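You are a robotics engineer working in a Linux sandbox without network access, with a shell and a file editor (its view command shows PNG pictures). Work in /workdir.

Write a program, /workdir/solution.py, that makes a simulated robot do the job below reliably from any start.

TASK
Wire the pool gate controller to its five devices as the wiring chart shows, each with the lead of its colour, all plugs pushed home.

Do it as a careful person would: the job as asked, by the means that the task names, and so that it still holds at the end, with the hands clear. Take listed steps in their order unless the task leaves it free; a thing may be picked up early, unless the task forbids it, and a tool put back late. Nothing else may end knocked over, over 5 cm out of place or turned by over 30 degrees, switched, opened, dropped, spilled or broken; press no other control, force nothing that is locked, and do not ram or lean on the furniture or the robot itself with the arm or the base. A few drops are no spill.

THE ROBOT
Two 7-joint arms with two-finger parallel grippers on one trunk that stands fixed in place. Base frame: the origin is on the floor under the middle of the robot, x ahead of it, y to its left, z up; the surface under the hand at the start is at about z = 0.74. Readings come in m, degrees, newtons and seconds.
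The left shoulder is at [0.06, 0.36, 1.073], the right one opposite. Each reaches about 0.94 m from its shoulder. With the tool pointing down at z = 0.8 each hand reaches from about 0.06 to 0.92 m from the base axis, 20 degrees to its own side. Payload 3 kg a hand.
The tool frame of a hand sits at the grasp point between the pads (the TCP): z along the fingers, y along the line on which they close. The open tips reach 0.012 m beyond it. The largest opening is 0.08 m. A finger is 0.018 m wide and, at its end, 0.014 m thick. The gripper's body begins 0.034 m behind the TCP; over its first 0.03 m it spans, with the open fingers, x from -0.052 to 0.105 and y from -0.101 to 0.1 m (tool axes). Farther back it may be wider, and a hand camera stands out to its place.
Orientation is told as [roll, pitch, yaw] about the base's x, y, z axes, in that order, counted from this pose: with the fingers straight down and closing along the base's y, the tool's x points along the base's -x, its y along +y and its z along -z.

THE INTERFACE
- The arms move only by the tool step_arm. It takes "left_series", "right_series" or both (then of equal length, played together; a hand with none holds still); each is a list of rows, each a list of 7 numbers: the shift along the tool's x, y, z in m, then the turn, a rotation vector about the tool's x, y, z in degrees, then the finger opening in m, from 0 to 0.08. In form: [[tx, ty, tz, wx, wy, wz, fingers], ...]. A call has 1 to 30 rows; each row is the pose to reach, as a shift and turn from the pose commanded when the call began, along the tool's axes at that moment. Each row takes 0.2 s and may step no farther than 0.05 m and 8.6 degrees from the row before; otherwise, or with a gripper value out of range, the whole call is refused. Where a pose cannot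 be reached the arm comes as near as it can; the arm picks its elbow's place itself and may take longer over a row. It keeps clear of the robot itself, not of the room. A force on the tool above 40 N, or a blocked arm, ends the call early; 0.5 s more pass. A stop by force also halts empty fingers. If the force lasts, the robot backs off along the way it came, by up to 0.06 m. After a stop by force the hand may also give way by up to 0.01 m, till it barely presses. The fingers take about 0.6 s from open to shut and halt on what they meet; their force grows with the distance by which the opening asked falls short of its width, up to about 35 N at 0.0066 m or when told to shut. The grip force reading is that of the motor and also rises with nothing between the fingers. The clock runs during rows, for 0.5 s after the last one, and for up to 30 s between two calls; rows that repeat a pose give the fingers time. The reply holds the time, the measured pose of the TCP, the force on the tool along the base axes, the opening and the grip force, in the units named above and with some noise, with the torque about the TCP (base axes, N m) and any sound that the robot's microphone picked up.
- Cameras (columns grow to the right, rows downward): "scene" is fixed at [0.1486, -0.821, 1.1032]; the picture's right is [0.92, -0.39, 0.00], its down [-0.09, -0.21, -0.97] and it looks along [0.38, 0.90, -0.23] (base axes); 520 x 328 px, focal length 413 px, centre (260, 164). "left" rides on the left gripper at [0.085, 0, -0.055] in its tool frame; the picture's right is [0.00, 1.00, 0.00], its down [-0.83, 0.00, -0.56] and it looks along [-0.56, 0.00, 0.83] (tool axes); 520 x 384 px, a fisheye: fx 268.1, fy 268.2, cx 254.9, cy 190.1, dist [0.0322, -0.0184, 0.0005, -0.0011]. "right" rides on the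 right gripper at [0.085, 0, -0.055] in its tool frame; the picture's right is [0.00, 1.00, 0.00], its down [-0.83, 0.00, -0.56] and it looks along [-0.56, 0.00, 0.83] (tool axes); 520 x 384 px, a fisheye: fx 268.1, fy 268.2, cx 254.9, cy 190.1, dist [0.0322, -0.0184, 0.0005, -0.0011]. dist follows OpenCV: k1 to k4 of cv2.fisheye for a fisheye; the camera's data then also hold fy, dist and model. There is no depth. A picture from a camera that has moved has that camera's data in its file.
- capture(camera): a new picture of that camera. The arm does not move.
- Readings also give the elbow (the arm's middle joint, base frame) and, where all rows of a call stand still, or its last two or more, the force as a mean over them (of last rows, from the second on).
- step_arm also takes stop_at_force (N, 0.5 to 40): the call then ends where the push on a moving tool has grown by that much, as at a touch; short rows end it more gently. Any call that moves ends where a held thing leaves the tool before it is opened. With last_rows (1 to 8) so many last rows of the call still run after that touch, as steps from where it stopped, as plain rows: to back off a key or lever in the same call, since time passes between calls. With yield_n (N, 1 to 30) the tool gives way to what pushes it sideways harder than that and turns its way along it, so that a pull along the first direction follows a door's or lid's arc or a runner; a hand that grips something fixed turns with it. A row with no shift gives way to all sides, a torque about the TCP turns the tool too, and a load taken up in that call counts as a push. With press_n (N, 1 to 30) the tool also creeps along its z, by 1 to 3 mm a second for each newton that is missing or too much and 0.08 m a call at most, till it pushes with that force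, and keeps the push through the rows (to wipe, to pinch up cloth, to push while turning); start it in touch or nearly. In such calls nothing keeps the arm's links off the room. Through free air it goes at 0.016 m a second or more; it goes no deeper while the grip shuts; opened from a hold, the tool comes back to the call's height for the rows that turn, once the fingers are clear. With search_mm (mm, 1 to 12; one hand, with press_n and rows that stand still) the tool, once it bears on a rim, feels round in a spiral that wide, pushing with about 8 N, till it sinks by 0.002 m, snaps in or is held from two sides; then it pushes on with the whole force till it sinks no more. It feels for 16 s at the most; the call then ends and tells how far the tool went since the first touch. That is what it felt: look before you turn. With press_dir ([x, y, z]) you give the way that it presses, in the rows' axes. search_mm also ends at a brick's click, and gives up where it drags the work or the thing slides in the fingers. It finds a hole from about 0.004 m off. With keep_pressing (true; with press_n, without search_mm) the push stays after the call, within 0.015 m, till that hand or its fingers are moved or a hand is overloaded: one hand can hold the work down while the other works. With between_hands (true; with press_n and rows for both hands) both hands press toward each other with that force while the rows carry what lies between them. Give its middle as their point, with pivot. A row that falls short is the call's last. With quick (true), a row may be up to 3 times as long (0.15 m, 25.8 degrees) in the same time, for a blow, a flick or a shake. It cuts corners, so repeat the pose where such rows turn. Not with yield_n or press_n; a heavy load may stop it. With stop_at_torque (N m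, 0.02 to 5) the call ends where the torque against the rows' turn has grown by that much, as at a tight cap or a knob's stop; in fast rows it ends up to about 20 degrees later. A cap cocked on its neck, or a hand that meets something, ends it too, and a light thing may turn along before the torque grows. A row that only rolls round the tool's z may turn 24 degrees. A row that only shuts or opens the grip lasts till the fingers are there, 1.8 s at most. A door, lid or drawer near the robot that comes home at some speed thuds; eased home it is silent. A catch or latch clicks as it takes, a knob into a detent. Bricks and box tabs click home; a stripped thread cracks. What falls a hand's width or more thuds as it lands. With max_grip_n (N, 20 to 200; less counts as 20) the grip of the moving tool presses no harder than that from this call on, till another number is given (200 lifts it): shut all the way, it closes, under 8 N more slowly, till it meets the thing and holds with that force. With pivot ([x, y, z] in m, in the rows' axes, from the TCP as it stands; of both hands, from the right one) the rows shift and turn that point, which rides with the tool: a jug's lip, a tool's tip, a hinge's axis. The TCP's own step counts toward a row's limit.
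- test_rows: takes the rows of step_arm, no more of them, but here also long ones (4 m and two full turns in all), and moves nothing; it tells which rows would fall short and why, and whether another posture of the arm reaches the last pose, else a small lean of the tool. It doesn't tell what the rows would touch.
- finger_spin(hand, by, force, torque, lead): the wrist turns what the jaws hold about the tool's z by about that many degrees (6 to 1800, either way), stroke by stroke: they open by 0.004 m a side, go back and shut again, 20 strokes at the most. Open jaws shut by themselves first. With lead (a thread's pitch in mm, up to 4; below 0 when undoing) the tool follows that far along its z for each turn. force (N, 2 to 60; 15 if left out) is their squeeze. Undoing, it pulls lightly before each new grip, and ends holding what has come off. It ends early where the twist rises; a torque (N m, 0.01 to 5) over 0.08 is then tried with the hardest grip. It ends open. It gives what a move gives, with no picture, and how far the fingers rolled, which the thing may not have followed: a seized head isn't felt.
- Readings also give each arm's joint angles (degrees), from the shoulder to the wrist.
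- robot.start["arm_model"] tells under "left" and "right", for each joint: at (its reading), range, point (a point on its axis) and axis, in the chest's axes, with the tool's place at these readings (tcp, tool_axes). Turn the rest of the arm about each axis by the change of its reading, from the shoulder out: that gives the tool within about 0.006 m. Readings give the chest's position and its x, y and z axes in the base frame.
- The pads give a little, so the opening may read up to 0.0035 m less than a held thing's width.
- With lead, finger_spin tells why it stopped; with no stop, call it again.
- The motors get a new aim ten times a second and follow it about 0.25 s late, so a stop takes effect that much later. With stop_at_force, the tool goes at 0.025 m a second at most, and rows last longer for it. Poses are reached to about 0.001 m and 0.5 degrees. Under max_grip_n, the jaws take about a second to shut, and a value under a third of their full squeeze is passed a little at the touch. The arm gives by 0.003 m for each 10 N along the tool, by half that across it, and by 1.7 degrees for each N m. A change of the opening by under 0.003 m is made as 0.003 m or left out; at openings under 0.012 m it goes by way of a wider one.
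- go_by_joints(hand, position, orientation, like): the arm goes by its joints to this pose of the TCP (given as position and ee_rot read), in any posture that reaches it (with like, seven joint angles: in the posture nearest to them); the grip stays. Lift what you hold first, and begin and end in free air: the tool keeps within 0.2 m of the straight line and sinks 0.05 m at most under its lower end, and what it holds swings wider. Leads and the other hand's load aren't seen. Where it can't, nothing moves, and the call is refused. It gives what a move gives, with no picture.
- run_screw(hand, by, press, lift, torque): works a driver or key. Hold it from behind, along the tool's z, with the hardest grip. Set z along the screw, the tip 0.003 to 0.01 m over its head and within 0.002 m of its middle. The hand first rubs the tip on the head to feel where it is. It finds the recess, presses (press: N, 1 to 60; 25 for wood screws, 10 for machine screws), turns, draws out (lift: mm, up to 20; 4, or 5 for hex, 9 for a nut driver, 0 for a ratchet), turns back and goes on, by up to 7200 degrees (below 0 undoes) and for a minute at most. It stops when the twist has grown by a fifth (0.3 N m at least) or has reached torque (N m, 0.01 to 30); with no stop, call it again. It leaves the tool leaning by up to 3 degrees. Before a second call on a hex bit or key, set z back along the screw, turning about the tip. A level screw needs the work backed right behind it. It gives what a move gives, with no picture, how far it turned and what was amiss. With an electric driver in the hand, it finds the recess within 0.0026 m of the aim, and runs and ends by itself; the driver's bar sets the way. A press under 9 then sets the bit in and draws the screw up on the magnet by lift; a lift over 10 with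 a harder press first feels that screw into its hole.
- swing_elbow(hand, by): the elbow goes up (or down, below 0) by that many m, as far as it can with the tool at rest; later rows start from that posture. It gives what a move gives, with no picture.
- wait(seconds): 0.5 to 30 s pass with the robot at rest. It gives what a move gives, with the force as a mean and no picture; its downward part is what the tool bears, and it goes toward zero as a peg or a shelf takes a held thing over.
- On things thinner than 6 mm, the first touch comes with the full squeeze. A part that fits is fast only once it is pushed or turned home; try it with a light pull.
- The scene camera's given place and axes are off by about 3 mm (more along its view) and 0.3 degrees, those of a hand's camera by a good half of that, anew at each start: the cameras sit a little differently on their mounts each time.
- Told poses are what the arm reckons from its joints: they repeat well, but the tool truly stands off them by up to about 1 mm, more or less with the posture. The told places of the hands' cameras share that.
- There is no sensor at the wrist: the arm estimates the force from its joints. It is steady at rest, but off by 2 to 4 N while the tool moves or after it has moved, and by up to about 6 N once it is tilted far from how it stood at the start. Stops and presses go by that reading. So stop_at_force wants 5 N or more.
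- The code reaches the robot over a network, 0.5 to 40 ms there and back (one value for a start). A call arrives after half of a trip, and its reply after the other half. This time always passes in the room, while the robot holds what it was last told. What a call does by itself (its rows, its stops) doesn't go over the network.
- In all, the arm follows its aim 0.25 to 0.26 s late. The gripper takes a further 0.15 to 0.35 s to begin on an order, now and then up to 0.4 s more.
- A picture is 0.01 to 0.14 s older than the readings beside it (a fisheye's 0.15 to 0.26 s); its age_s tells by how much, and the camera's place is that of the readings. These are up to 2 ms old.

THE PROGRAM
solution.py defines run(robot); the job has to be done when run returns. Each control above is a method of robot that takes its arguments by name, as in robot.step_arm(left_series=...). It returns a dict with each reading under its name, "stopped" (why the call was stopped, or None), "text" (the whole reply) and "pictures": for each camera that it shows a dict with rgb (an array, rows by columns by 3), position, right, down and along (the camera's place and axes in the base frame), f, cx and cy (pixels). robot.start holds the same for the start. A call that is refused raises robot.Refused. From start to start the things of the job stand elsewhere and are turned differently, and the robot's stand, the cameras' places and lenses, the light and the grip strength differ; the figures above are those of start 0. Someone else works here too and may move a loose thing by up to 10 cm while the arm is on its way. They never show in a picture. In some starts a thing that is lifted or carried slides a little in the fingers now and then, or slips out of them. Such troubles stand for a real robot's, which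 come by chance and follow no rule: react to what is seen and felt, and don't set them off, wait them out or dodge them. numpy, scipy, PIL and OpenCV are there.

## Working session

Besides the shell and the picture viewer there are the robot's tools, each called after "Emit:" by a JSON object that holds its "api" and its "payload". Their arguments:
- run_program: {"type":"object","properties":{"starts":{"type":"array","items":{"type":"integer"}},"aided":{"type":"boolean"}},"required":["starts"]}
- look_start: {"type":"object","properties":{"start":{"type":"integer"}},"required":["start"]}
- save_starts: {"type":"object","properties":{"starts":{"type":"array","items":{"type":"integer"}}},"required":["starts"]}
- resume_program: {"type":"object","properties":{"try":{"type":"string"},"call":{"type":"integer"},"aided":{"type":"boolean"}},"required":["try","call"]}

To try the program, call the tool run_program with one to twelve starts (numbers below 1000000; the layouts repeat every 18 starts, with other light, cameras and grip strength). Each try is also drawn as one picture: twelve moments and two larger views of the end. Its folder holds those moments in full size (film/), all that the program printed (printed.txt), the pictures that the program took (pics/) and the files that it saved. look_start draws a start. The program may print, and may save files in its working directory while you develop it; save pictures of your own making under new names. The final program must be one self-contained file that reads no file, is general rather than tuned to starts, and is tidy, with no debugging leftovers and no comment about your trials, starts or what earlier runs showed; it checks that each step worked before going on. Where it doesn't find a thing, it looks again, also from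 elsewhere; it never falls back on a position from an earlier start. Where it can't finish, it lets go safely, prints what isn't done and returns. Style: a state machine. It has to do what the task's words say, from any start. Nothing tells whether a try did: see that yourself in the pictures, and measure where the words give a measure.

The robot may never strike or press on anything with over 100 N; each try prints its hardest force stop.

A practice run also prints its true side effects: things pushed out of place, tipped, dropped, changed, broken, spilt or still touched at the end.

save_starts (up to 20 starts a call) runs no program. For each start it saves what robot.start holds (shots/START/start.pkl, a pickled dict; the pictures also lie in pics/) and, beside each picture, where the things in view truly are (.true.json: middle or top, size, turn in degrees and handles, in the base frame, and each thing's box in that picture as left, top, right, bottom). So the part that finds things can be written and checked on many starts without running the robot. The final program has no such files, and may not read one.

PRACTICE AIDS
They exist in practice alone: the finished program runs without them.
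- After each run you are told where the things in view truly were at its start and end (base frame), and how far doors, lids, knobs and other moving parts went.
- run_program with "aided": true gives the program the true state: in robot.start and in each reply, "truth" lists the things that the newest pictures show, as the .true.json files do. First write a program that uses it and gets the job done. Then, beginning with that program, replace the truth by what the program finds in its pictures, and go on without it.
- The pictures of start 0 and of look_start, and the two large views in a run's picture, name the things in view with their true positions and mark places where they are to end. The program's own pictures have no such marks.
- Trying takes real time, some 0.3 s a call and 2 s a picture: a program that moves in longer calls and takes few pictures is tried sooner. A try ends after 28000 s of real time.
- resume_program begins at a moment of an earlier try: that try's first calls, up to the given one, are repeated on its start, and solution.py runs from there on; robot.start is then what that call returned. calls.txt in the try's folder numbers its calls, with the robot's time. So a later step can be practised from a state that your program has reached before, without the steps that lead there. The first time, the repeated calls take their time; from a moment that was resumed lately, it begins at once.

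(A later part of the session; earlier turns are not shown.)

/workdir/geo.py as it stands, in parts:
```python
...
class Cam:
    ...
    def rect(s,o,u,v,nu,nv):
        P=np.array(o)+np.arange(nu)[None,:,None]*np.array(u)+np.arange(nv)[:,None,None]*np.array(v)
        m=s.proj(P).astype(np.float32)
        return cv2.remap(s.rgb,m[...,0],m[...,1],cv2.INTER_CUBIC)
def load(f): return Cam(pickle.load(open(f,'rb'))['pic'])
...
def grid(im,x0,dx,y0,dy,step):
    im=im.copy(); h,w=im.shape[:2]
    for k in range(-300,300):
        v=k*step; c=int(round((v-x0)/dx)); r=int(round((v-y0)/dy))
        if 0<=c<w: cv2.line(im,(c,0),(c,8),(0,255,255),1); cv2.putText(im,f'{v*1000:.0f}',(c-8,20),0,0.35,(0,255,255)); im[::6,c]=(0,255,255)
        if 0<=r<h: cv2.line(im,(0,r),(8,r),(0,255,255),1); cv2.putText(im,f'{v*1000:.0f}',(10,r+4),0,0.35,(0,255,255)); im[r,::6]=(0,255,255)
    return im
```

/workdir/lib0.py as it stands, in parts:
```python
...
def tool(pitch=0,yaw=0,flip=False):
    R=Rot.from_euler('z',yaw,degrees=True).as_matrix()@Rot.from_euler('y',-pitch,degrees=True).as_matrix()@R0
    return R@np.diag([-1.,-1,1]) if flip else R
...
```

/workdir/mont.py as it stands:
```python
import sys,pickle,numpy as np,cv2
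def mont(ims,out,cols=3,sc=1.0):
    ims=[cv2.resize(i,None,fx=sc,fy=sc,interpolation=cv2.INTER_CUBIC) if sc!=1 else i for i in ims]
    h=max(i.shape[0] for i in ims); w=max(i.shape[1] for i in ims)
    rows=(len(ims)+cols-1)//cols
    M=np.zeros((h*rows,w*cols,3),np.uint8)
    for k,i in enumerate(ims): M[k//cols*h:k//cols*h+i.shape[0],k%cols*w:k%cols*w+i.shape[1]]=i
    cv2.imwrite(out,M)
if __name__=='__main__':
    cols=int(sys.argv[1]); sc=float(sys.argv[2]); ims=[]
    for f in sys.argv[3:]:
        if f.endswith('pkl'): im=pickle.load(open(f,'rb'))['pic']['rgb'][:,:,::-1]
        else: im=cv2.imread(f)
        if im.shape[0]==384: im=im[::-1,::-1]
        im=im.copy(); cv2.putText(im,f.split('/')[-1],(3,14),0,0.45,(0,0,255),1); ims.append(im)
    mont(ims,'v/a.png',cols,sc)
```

View /workdir/v/a.png

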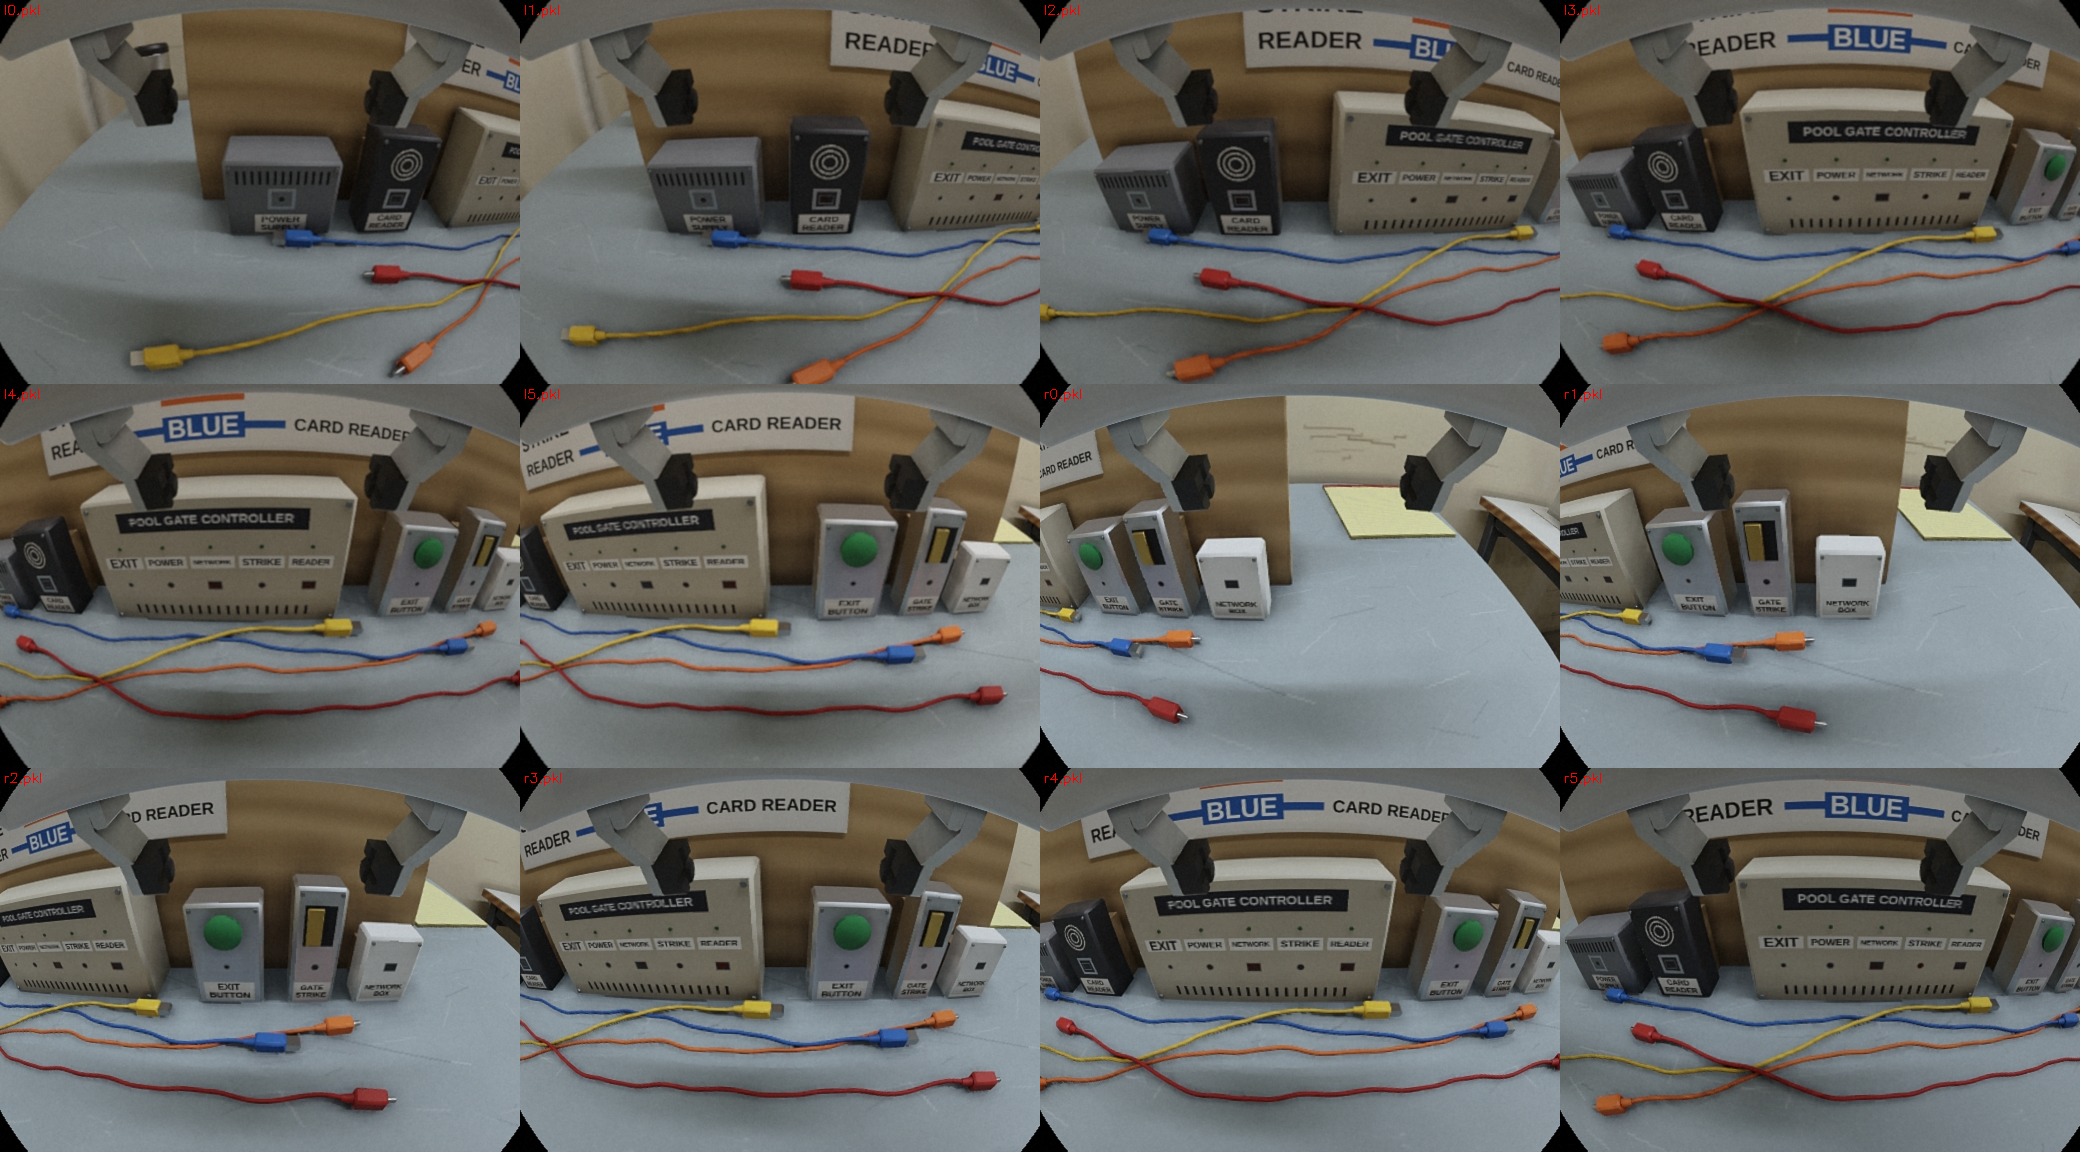

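```bash
cd /workdir; python3 -c "
from geo import *
from scipy.optimize import minimize
D='runs/003_start0/'
C={n:load(D+n+'.pkl') for n in [f'{h}{k}' for h in 'lr' for k in range(12)]}
def g(c,x,y0,y1,z0,z1,s=0.001): return c.rect([x,y0,z1],[0,-s,0],[0,0,-s],int((y0-y1)/s),int((z1-z0)/s)).mean(2)
def ncc(a,b):
    a=a-cv2.GaussianBlur(a,(0,0),4); b=b-cv2.GaussianBlur(b,(0,0),4)
    return (a*b).sum()/np.sqrt((a*a).sum()*(b*b).sum())
for nm,a,b,y0,y1 in [('psu','l11','l10',0.40,0.32),('rd','l10','l9',0.285,0.24),('c1','l9','l8',0.15,0.07),('c2','l8','l7',0.05,-0.05),('c2r','r7','r8',0.05,-0.05),('exit','r8','r9',-0.14,-0.185),('str','r9','r10',-0.235,-0.265),('net','r10','r11',-0.30,-0.35)]:
    xs=np.arange(0.58,0.63,0.0002); sc=[ncc(g(C[a],x,y0,y1,0.76,0.812),g(C[b],x,y0,y1,0.76,0.812)) for x in xs]
    print(nm,xs[np.argmax(sc)].round(4),max(sc))
rows=[]
for n,y0 in (('l10',0.45),('l8',0.2),('r9',-0.08)):
    im=C[n].rect([0.606,y0,0.9],[0,-0.0002,0],[0,0,-0.0002],1500,850)[:,:,::-1]
    im=cv2.convertScaleAbs(im,alpha=1.4)
    rows.append(cv2.resize(grid(im,y0,-0.0002,0.9,-0.0002,0.01),None,fx=0.8,fy=0.8))
cv2.imwrite('v/a.png',np.vstack(rows))
"
```

```text
psu 0.603 0.7717292673656836
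rd 0.604 0.9604744803298234
c1 0.6058 0.934083843164638
c2 0.6034 0.9246880526589997
c2r 0.6102 0.8908847342770819
exit 0.6088 0.6504458131051977
str 0.599 0.6871136639447397
net 0.606 0.4816806004899007
```

View /workdir/v/a.png

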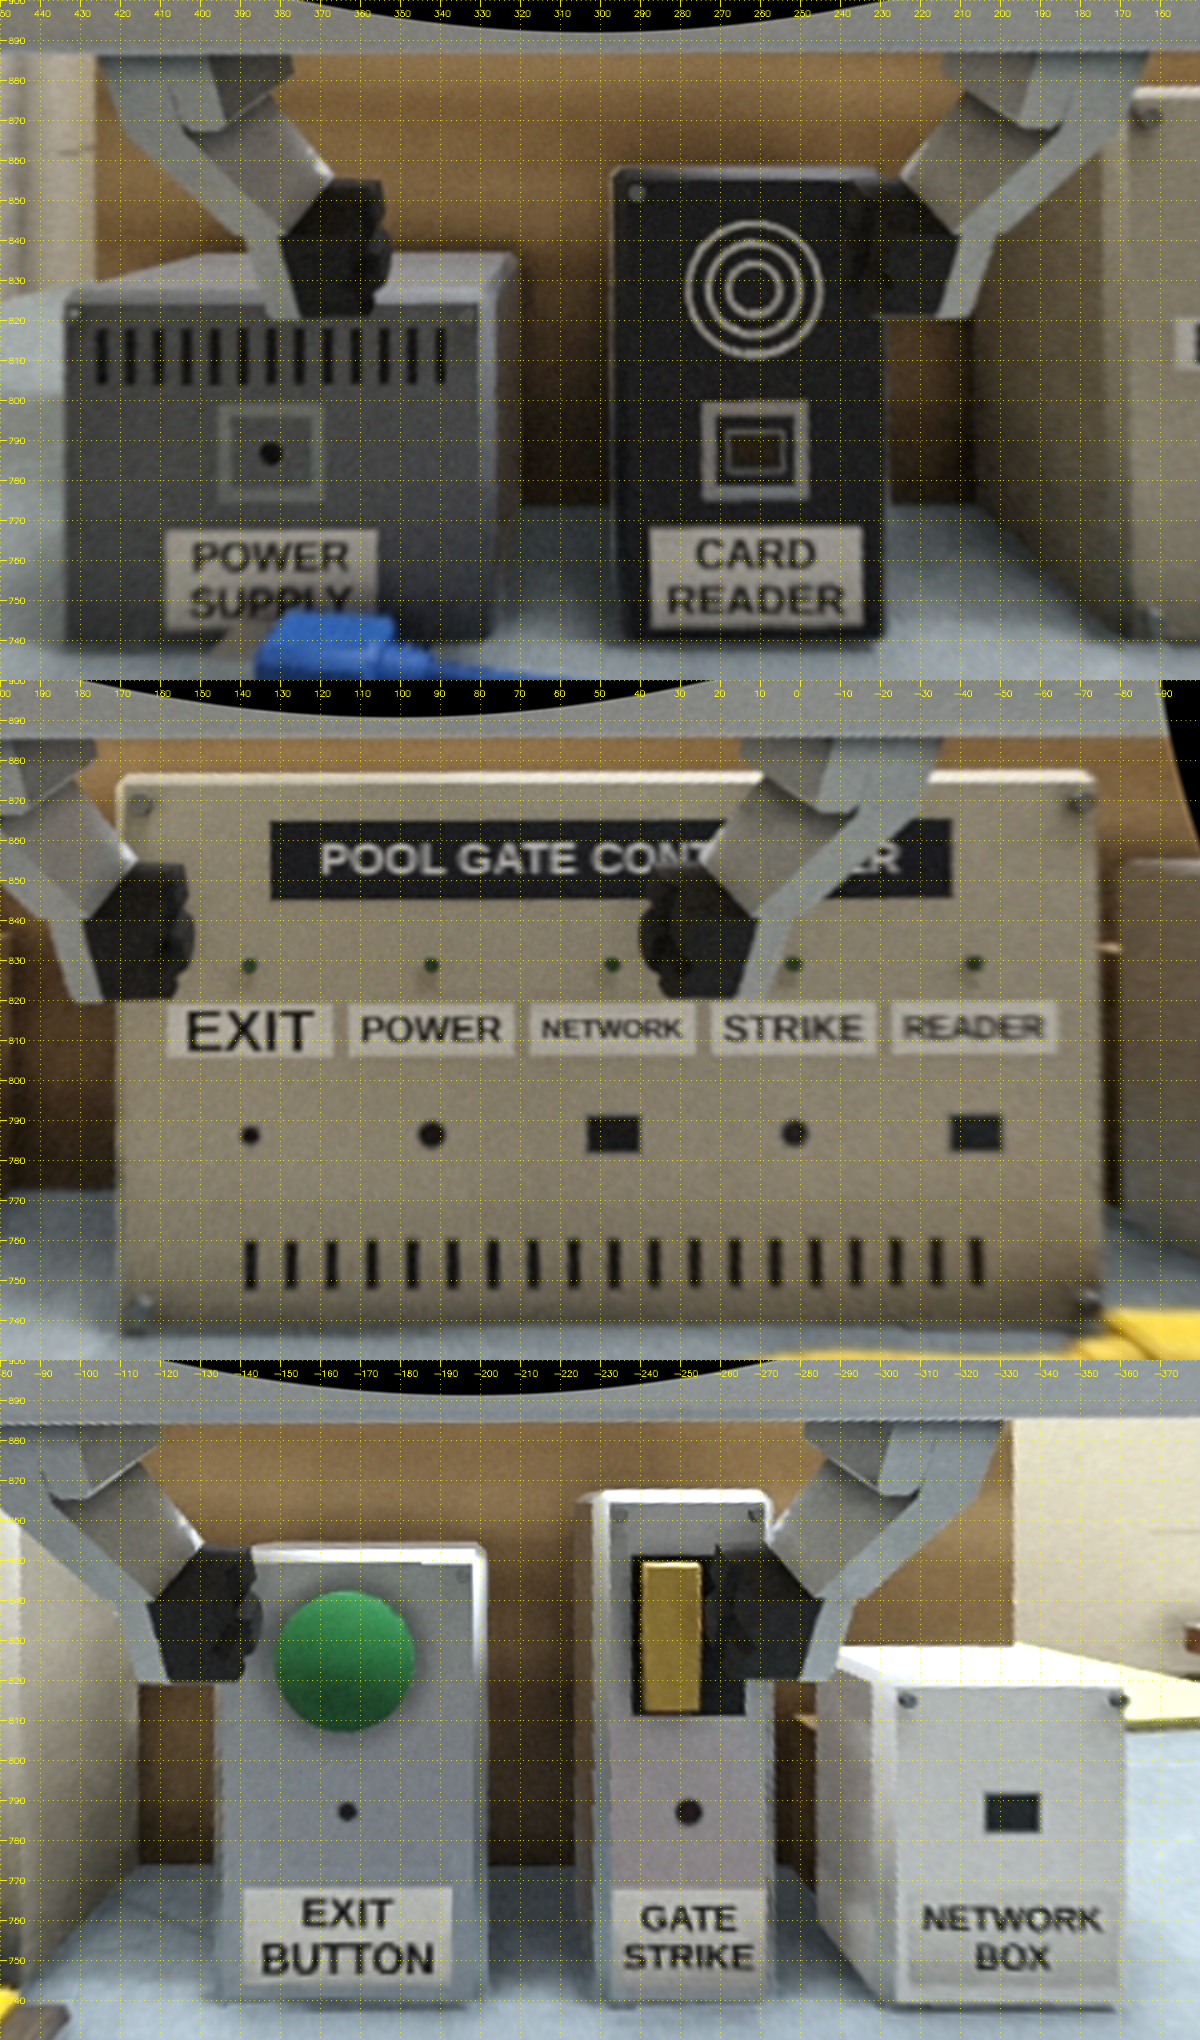

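```bash
cd /workdir; cat > kin.py <<'EOF'
import numpy as np, pickle
from scipy.spatial.transform import Rotation as Rot
def rod(a,t):
    K=np.array([[0,-a[2],a[1]],[a[2],0,-a[0]],[-a[1],a[0],0]]); return np.eye(3)+np.sin(t)*K+(1-np.cos(t))*K@K
class Kin:
    def __init__(s,start,h):
        m=start['arm_model'][h]; s.at=np.radians(m['at']); s.lim=np.radians(m['range']); c=np.array(start['chest position'])
        s.pt=np.array(m['point'])+c; s.ax=np.array(m['axis']); s.ax/=np.linalg.norm(s.ax,axis=1)[:,None]; s.tcp=np.array(m['tcp'])+c; s.R=np.array(m['tool_axes']).T
    def fk(s,q):
        R=np.eye(3); t=np.zeros(3); P=[];A=[]
        for i in range(7):
            P.append(R@s.pt[i]+t); A.append(R@s.ax[i]); Ri=rod(s.ax[i],q[i]-s.at[i]); t=t+R@(s.pt[i]-Ri@s.pt[i]); R=R@Ri
        p=R@s.tcp+t; P=np.array(P);A=np.array(A)
        return p,R@s.R,np.vstack([np.cross(A,p-P).T,A.T]),P
    def ik(s,p,R,q0,pref=None,n=150):
        q=q0.copy()
        for i in range(n):
            pp,RR,J,_=s.fk(q); e=np.r_[p-pp,0.3*Rot.from_matrix(R@RR.T).as_rotvec()]; J=J*np.r_[1,1,1,.3,.3,.3][:,None]
            Ji=J.T@np.linalg.inv(J@J.T+1e-4*np.eye(6)); dq=Ji@e
            if pref is not None and i<n-20: dq+=(np.eye(7)-Ji@J)@(0.1*(pref-q))
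            q=np.clip(q+dq*min(1,0.2/max(abs(dq).max(),1e-9)),s.lim[:,0],s.lim[:,1])
        return q,np.linalg.norm(e),np.linalg.svd(J)[1][-1]
EOF
python3 -c "
from geo import *
from kin import *
from lib0 import tool
D='runs/002_start0/'
ims=[]
for n,c,z in (('a5',(0.464,0.479),0.7475),('a5',(0.464,0.479),0.755),('b2',(0.548,-0.204),0.755),('b2',(0.486,-0.281),0.7475)):
    im=load(D+n+'.pkl').rect([c[0]+0.025,c[1]+0.04,z],[0,-0.0001,0],[-0.0001,0,0],800,500)[:,:,::-1]
    ims.append(grid(cv2.convertScaleAbs(im,alpha=1.5),0.04,-0.0001,0.025,-0.0001,0.005))
cv2.imwrite('v/a.png',np.vstack([np.hstack(ims[:2]),np.hstack(ims[2:])]))
st=pickle.load(open('shots/0/start.pkl','rb'))
K=Kin(st,'left')
np.set_printoptions(linewidth=200,suppress=True,precision=0)
for fl,a in ((1,40),(0,30)):
  for x,y,z,yaw in [(0.58,0.38,.795,0),(0.58,0.14,.795,0),(0.58,-0.04,.795,0),(0.78,0.5,.795,0),(0.78,0.0,.795,0),(0.36,0.3,.755,90),(0.5,0.55,.755,90),(0.65,0.55,.755,90),(0.5,0.1,.755,90),(0.65,0.1,.755,90),(0.5,0.1,.755,-90),(0.5,0.3,.755,150)]:
    q0=K.at.copy(); q0[6]=np.radians(np.clip(yaw-180*fl,-200,110))
    q,e,sv=K.ik(np.array([x,y,z]),tool(a,yaw,fl),q0,q0)
    print(fl,a,x,y,yaw,np.degrees(q),'%.4f %.3f'%(e,sv),K.fk(q)[3][3]*1000)
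"
```

```text
1 40 0.58 0.38 0 [  -5.   35.    2.  147.   -2.  -33. -182.] 0.0581 0.094 [ 308.  380. 1285.]
1 40 0.58 0.14 0 [ -18.   37.   39.  127. -126.   33.  -52.] 0.0000 0.099 [ 304.  383. 1288.]
1 40 0.58 -0.04 0 [ 27.  40.  12. 109. -98.  29. -56.] 0.0000 0.089 [ 287.  225. 1265.]
1 40 0.78 0.5 0 [ -26.   52.   14.  104.  -11.  -13. -189.] 0.0000 0.087 [ 337.  472. 1205.]
1 40 0.78 0.0 0 [  51.   65.  -31.   83.    4.    5. -139.] 0.0000 0.114 [ 290.  139. 1143.]
1 40 0.36 0.3 90 [ 26.  20.  -2. 153. -59.  42.  -9.] 0.0000 0.116 [ 228.  280. 1341.]
1 40 0.5 0.55 90 [  1.  31. -17. 134. -80.  31. -28.] 0.0000 0.093 [ 289.  381. 1305.]
1 40 0.65 0.55 90 [ 16.  48. -30. 110. -41.  29. -58.] 0.0000 0.111 [ 343.  320. 1231.]
1 40 0.5 0.1 90 [ 45.  40.  -5. 112. -31.  60. -27.] 0.0000 0.134 [ 255.  179. 1262.]
1 40 0.65 0.1 90 [ 40.  57. -11.  80. -26.  69. -42.] 0.0000 0.097 [ 306.  171. 1177.]
1 40 0.5 0.1 -90 [ -37.   57.   50.  139.  -12.   -0. -209.] 0.3111 0.147 [ 331.  488. 1202.]
1 40 0.5 0.3 150 [ 15.  37.  -3. 116. -11.  65. -10.] 0.0000 0.138 [ 309.  298. 1276.]
0 30 0.58 0.38 0 [ -5.  30.   1. 146.  -3. -25.  -1.] 0.0000 0.080 [ 288.  376. 1306.]
0 30 0.58 0.14 0 [ 50.  35. -19. 135.  28. -15.   9.] 0.0000 0.066 [ 237.  187. 1286.]
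0 30 0.58 -0.04 0 [ 75.  47. -34. 116.  10.   3.  44.] 0.0000 0.111 [ 177.  104. 1238.]
0 30 0.78 0.5 0 [-21.  49.  11. 102.  -1.   1. -15.] 0.0000 0.098 [ 337.  452. 1220.]
0 30 0.78 0.0 0 [ 40.  60. -17.  78.  -6.  17.  40.] 0.0000 0.106 [ 315.  175. 1160.]
0 30 0.36 0.3 90 [ 88.  34. -51. 162.   9.  15. 119.] 0.0000 0.100 [ 132.  144. 1307.]
0 30 0.5 0.55 90 [ 34.  43. -46. 142.  -8.   4.  96.] 0.0000 0.129 [ 306.  264. 1265.]
0 30 0.65 0.55 90 [ 11.  45. -26. 111. -29.  25. 109.] 0.0000 0.113 [ 339.  343. 1242.]
0 30 0.5 0.1 90 [ 84.  50. -46. 119.  17.  46. 119.] 0.0017 0.137 [ 147.   87. 1230.]
0 30 0.65 0.1 90 [ 58.  59. -35.  88.   6.  56. 119.] 0.0041 0.106 [ 261.  124. 1176.]
0 30 0.5 0.1 -90 [-22.  44.  44. 138.  13.   1. -92.] 0.0000 0.120 [ 324.  406. 1259.]
0 30 0.5 0.3 150 [ 80.  74. -68. 120.  59.  78. 119.] 0.0224 0.151 [ 191.   66. 1128.]
```

View /workdir/v/a.png

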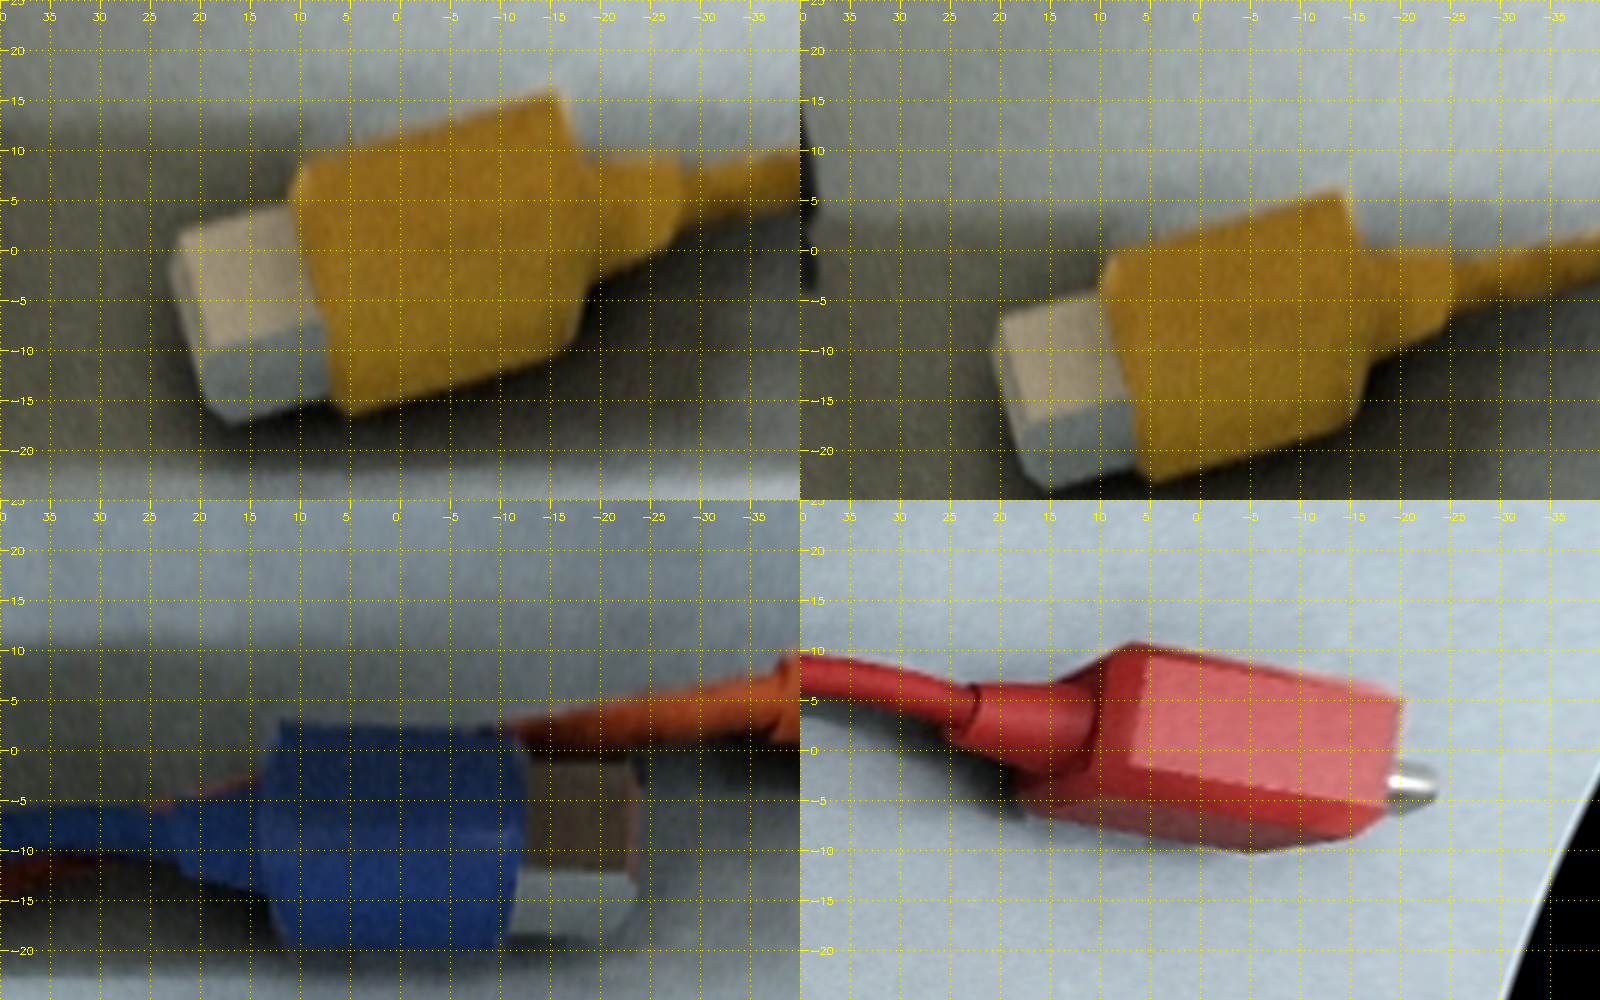

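```bash
cd /workdir; cat > lib0.py <<'EOF'
import numpy as np, cv2, pickle, time
from scipy.spatial.transform import Rotation as Rot
R0=np.diag([-1.,1,-1])
def rot(r): return Rot.from_euler('xyz',r,degrees=True).as_matrix()@R0
def tool(pitch=0,yaw=0,flip=False):
    R=Rot.from_euler('z',yaw,degrees=True).as_matrix()@Rot.from_euler('y',-pitch,degrees=True).as_matrix()@R0
    return R@np.diag([-1.,-1,1]) if flip else R
class B:
    def __init__(s,robot):
        s.r=robot; s.last=robot.start; s.g={h:min(0.08,robot.start[h+'_grip_width']) for h in ('left','right')}; s.n=0
        s.cmd={h:s.pose(h) for h in ('left','right')}
    def pose(s,h): return np.array(s.last[h+'_position']),rot(s.last[h+'_ee_rot'])
    def rep(s,h,tag):
        L=s.last; p,R=s.pose(h); pc,Rc=s.cmd[h]
        print(f"{L['clock']:.1f}",h,tag,np.round(p,4),'err',np.round((p-pc)*1000,1),np.round(Rot.from_matrix(R@Rc.T).as_rotvec(degrees=True),1),'F',L[h+'_force'],'w',L[h+'_grip_width'],L[h+'_grip_force'],L['stopped'],np.round(L[h+'_joint angles']).astype(int),
           [l for l in L['text'].split('\n') if not l.startswith(('left','right','clock','chest'))])
    def go(s,h,p=None,R=None,g=None,step=0.04,hold=0,turn=8,**kw):
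        for it in range(4):
            p0,Ra=s.cmd[h]
            if R is None: R=Ra
            if p is None: p=p0
            if g is not None: s.g[h]=g
            d=Ra.T@(np.array(p)-p0); w=Rot.from_matrix(Ra.T@R).as_rotvec(degrees=True)
            n=int(max(1,np.ceil(np.linalg.norm(d)/step),np.ceil(np.linalg.norm(w)/turn)))
            rows=[[*map(float,d*k/n),*map(float,w*k/n),s.g[h]] for k in range(1,n+1)]
            rows=(rows+rows[-1:]*hold)[:30]
            s.last=s.r.step_arm(**{h+'_series':rows},**kw)
            s.cmd[h]=(p0+Ra@np.array(rows[-1][:3]),Ra@Rot.from_rotvec(rows[-1][3:6],degrees=True).as_matrix())
            s.rep(h,'go')
            if s.last['stopped'] or 'press_n' in kw or np.linalg.norm(s.pose(h)[0]-s.cmd[h][0])>0.004: s.cmd[h]=s.pose(h); break
            if n<=30: break
        return s.last
    def wait(s,h,t=0.5):
        s.last=s.r.wait(seconds=t); s.rep(h,'wait')
    def jump(s,h,p,R,like=None):
        e=Rot.from_matrix(R@R0).as_euler('xyz',degrees=True)
        s.last=s.r.go_by_joints(hand=h,position=list(map(float,p)),orientation=list(map(float,e)),**({'like':like} if like else {}))
        s.cmd[h]=(np.array(p,float),R); s.rep(h,'jump')
    def snap(s,cam,name=None):
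        r=s.r.capture(camera=cam); p=r['pictures'][cam]
        pickle.dump(dict(pic=dict(p),read={k:v for k,v in r.items() if k!='pictures'}),open(f'{name or s.n}.pkl','wb')); s.n+=1
        return p
EOF
cat lib0.py > solution.py; cat >> solution.py <<'EOF'
def run(robot):
    b=B(robot); A=40
    b.go('right',[0.47,-0.10,0.95],tool(0,0)); b.wait('right'); b.wait('right')
    b.go('right',[0.5,-0.06,0.84],tool(25,60)); b.wait('right')
    yaw=94; u=np.array([np.cos(np.radians(yaw)),np.sin(np.radians(yaw)),0])
    c=np.array([0.356,0.304,0.7475])-0.001*u   # body centre
    tcp=c-0.008*u; tcp[2]=0.74+0.0165
    b.go('left',[0.4,0.3,0.95],tool(0,-45))
    b.go('left',tcp+[0,0,0.05],tool(A,yaw,1),g=0.03); b.wait('left'); b.snap('left','p0')
    b.go('left',tcp,step=0.02); b.wait('left'); b.snap('left','p1')
    b.go('left',g=0.0,hold=4); b.snap('left','p2')
    b.go('left',tcp+[0,0,0.05],step=0.02); b.wait('left'); b.snap('left','p3'); b.snap('right','q3')
    S=np.array([0.604,0.137,0.787]); off=np.array([-0.021,0,0.009])
    b.go('left',S+off+[-0.08,0,0.01],tool(A,0,1),step=0.02,turn=5); b.wait('left'); b.snap('left','p4'); b.snap('right','q4')
    b.go('left',S+off+[-0.020,0,0.0],step=0.02); b.wait('left'); b.snap('left','p5'); b.snap('right','q5')
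    b.go('left',S+off+[0.003,0,0.0],step=0.002,stop_at_force=8); b.wait('left'); b.snap('left','p6'); b.snap('right','q6')
    d=tool(A,0,1).T@np.array([1.,0,0])
    b.go('left',hold=5,press_n=20,search_mm=4,press_dir=list(map(float,d))); print(b.last['text']); b.wait('left'); b.snap('left','p7'); b.snap('right','q7')
    b.go('left',g=0.025,hold=3)
    b.go('left',b.cmd['left'][0]+[-0.05,0,0.06]); b.wait('left'); b.snap('left','p8'); b.snap('right','q8'); b.snap('scene','s')
    print([t for t in b.r.capture(camera='right')['truth'] if 'green' in t['name']])
EOF
```

```text
(no output)
```

Emit:
{"api": "run_program", "payload": {"starts": [0], "aided": true}}

```text
start 0: the program ran to its end; ended at 39 s after 41 calls; force stops 0; side effects: none; picture: runs/006_start0/film.png
truly, at the start (base frame, m): blue gate lead middle [0.571, 0.082, 0.743]; blue plug middle [0.593, 0.368, 0.747], turned -5.0 degrees; blue plug middle [0.548, -0.204, 0.748], turned 178.0 degrees; red gate lead middle [0.504, 0.004, 0.744]; red plug middle [0.542, 0.286, 0.747], turned -7.0 degrees; red plug middle [0.486, -0.281, 0.747], turned 170.0 degrees; green gate lead middle [0.377, 0.016, 0.743]; green plug middle [0.356, 0.304, 0.747], turned 4.0 degrees; green plug middle [0.399, -0.271, 0.747], turned -176.0 degrees; orange gate lead middle [0.53, 0.013, 0.743]; orange plug middle [0.455, 0.285, 0.747], turned 24.0 degrees; orange plug middle [0.567, -0.269, 0.747], turned -174.0 degrees; yellow gate lead middle [0.529, 0.202, 0.744]; yellow plug middle [0.464, 0.479, 0.747], turned 16.0 degrees; yellow plug middle [0.587, -0.074, 0.747], turned 178.0 degrees
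truly, at the end (base frame, m): blue gate lead middle [0.571, 0.082, 0.743]; blue plug middle [0.593, 0.368, 0.747], turned -5.0 degrees; blue plug middle [0.548, -0.204, 0.748], turned 178.0 degrees; red gate lead middle [0.504, 0.004, 0.744]; red plug middle [0.542, 0.286, 0.747], turned -7.0 degrees; red plug middle [0.486, -0.281, 0.747], turned 170.0 degrees; green gate lead middle [0.412, -0.012, 0.752]; green plug middle [0.593, 0.14, 0.79], turned -90.0 degrees; green plug middle [0.399, -0.273, 0.747], turned -172.0 degrees; orange gate lead middle [0.53, 0.013, 0.743]; orange plug middle [0.455, 0.285, 0.747], turned 24.0 degrees; orange plug middle [0.567, -0.269, 0.747], turned -174.0 degrees; yellow gate lead middle [0.529, 0.202, 0.744]; yellow plug middle [0.464, 0.479, 0.747], turned 16.0 degrees; yellow plug middle [0.587, -0.074, 0.747], turned 178.0 degrees
3.4] w 0.0143 34.8 stopped in row 6 (left hand): it sank and bears again, or is held from two sides; the commanded pose is now the measured one [  12   30    8  124 -122   19  -44] ['the left tool went since the first touch: [0.0141, 0.003, 0.0041]', 'heard: snap', 'stopped in row 6 (left hand): it sank and bears again, or is held from two sides; the commanded pose is now the measured one']
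clock: 34.6
left_position: [0.5839, 0.1398, 0.8002]
left_ee_rot: [-0.8, 38.3, 179.8]
left_force: [-1.2, -1.4, -3.4]
left_mean force: [-10.21, -0.35, -0.57]
left_ft_torque: [-0.14, -0.01, -0.12]
left_grip_width: 0.0143
left_grip_force: 34.8
left_joint angles: [12.0, 29.7, 8.5, 123.8, -122.3, 18.9, -43.6]
left_elbow: [0.28, 0.3011, 1.3071]
right_position: [0.4994, -0.0603, 0.8399]
right_ee_rot: [0.0, -25.1, 60.0]
right_force: [-0.4, 0.1, 0.3]
right_mean force: [-0.71, 0.99, 0.43]
right_ft_torque: [-0.3, -0.17, 0.0]
right_grip_width: 0.08
right_grip_force: 0.1
right_joint angles: [-4.4, 24.3, 35.9, 143.6, 5.0, -5.1, -38.7]
right_elbow: [0.2539, -0.3258, 1.333]
left joints allow a turn about the tool's z of: [230.0, -210.0]
the left tool went since the first touch: [0.0141, 0.003, 0.0041]
chest position: [0.0002, -0.0001, 1.0729]
chest axes: [[1.0, 0.0, -0.0001], [0.0, 1.0, 0.0], [0.0001, 0.0, 1.0]]
heard: snap
stopped in row 6 (left hand): it sank and bears again, or is held from two sides; the commanded pose is now the measured one
35.6 left wait [0.5839 0.1398 0.8002] err [0. 0. 0.] [0. 0. 0.] F [-1.4, -1.4, -2.7] w 0.0143 34.7 None [  12   30    8  124 -122   19  -44] []
37.4 left go [0.5839 0.1398 0.8002] err [0. 0. 0.] [0. 0. 0.] F [-0.4, -1.7, -2.2] w 0.0253 0.2 None [  12   30    8  124 -122   19  -44] []
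38.3 left go [0.5346 0.1394 0.8593] err [ 0.7 -0.4 -0.9] [-0.1 -0.1  0. ] F [-1.7, -0.6, -2.4] w 0.0253 0.1 None [  14   16    8  136 -115   18  -48] []
39.3 left wait [0.5346 0.1393 0.8592] err [ 0.7 -0.5 -1. ] [0. 0. 0.] F [-1.8, -0.4, -1.4] w 0.0253 0.0 None [  14   16    8  136 -115   18  -48] []
[{'name': 'green gate lead', 'centre': [0.412, -0.012, 0.752], 'corners': [[0.396, -0.249, 0.747], [0.396, -0.249, 0.747], [0.569, 0.14, 0.791], [0.491, 0.136, 0.771]], 'top_z': 0.791}, {'name': 'green plug', 'centre': [0.593, 0.14, 0.79], 'size': [0.015, 0.015, 0.052], 'yaw': -90.0, 'tilt': 89, 'foot_top_z': [0.782, 0.798]}, {'name': 'green plug', 'centre': [0.399, -0.273, 0.747], 'size': [0.015, 0.015, 0.052], 'yaw': -172.0, 'tilt': 90, 'foot_top_z': [0.74, 0.755]}]
```

```bash
cd /workdir; head -24 runs/006_start0/printed.txt | cut -c1-330; python3 mont.py 4 1 runs/006_start0/{p0,p2,p3,q3,p4,q4,p5,q5,p6,q6,p7,q7,p8,q8,s}.pkl
```

```text
1.9 right go [ 0.4698 -0.1001  0.9503] err [-0.2 -0.1  0.3] [-0.1  0.  -0.1] F [0.2, 0.2, -0.8] w 0.08 0.1 None [ 19   0  13 139   0  42  32] []
2.9 right wait [ 0.4699 -0.1004  0.9504] err [-0.1 -0.4  0.4] [ 0.   0.  -0.1] F [0.5, 0.4, -1.3] w 0.08 0.0 None [ 19   0  13 139   0  42  32] []
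4.0 right wait [ 0.4699 -0.1004  0.9504] err [-0.1 -0.4  0.4] [ 0.   0.  -0.1] F [0.5, 0.2, -1.2] w 0.08 0.0 None [ 19   0  13 139   0  42  32] []
6.5 right go [ 0.4994 -0.0607  0.8399] err [-0.6 -0.7 -0.1] [ 0.  -0.1  0.1] F [-0.2, 1.6, 1.5] w 0.08 0.0 None [ -4  24  36 144   5  -5 -39] []
7.5 right wait [ 0.4993 -0.0604  0.84  ] err [-0.7 -0.4  0. ] [ 0.1 -0.   0.1] F [0.0, 1.8, 1.8] w 0.08 0.1 None [ -4  24  36 144   5  -5 -39] []
9.2 left go [0.3996 0.2998 0.9502] err [-0.4 -0.2  0.2] [-0.1  0.1 -0.2] F [-0.4, -2.1, -0.6] w 0.08 0.0 None [ 12 -24  -2 164  -1  41 -34] []
11.3 left go [0.3566 0.2957 0.8073] err [-0.   0.7  0.8] [ 0.3  0.  -0.2] F [0.9, -3.9, -2.0] w 0.0302 0.1 None [ 12  10  14 156 -50  50 -15] []
12.3 left wait [0.3566 0.2957 0.8074] err [-0.   0.7  0.9] [ 0.2  0.  -0.1] F [0.6, -4.7, -1.9] w 0.0302 0.0 None [ 12  10  14 156 -50  50 -15] []
13.4 left go [0.3563 0.2949 0.7571] err [-0.3 -0.1  0.6] [0.3 0.  0. ] F [-1.1, -3.3, -1.7] w 0.0302 0.1 None [ 13  21  11 152 -58  47  -7] []
14.4 left wait [0.3564 0.2951 0.7572] err [-0.2  0.1  0.7] [ 0.2  0.  -0.1] F [-0.9, -3.4, -2.2] w 0.0302 0.1 None [ 13  20  11 152 -58  47  -7] []
16.4 left go [0.3564 0.2951 0.7571] err [-0.2  0.1  0.6] [ 0.2  0.  -0.1] F [-0.9, -3.3, -2.0] w 0.0143 34.9 None [ 13  21  11 152 -58  47  -7] []
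17.5 left go [0.3564 0.2952 0.8064] err [-0.2  0.2 -0.1] [ 0.2  0.1 -0. ] F [-0.7, -2.0, -0.4] w 0.0143 34.9 None [ 12  10  14 156 -50  50 -15] []
18.5 left wait [0.3563 0.2951 0.8067] err [-0.3  0.1  0.2] [ 0.2  0.  -0.1] F [-0.6, -2.1, -0.6] w 0.0143 34.8 None [ 12  10  14 156 -50  50 -15] []
22.8 left go [0.5031 0.1373 0.8064] err [0.1 0.3 0.4] [-0.1 -0.1  0. ] F [-1.5, -1.6, -1.7] w 0.0143 34.6 None [  13   21   13  138 -129   25  -31] []
23.8 left wait [0.503  0.1374 0.8065] err [0.  0.4 0.5] [-0.1 -0.1  0.1] F [-1.6, -1.7, -1.4] w 0.0143 34.5 None [  13   21   13  138 -129   25  -31] []
25.2 left go [0.5631 0.1369 0.7965] err [ 0.1 -0.1  0.5] [-0.1 -0.1  0.1] F [-1.6, -0.6, -2.5] w 0.0143 35.1 None [  12   28   11  127 -128   22  -36] []
26.2 left wait [0.563  0.1369 0.7965] err [ 0.  -0.1  0.5] [-0.1 -0.1  0.1] F [-1.5, -0.4, -2.1] w 0.0143 35.1 None [  12   28   11  127 -128   22  -36] []
28.1 left go [0.5698 0.1369 0.7958] err [-16.2  -0.1  -0.2] [-0.1 -0.1  0.1] F [-3.6, -0.9, -0.6] w 0.0143 35.2 stopped in row 7 (left hand): the force on the tool changed by as much as was asked; the commanded pose now lies on the row's line, as far along as the tool got [  12   29   10  126 -128   22  -37] ["stopped in row 7 (
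29.1 left wait [0.5698 0.1368 0.7958] err [ 0.  -0.1  0. ] [0. 0. 0.] F [-2.8, -1.1, -0.9] w 0.0143 35.5 None [  12   29   10  126 -128   22  -37] []
34.6 left go [0.5839 0.1398 0.8002] err [14.1  2.9  4.4] [0.7 1.8 0.2] F [-1.2, -1.4, -3.4] w 0.0143 34.8 stopped in row 6 (left hand): it sank and bears again, or is held from two sides; the commanded pose is now the measured one [  12   30    8  124 -122   19  -44] ['the left tool went since the first touch: [0.0141, 0.003, 0.
clock: 34.6
left_position: [0.5839, 0.1398, 0.8002]
left_ee_rot: [-0.8, 38.3, 179.8]
left_force: [-1.2, -1.4, -3.4]
```

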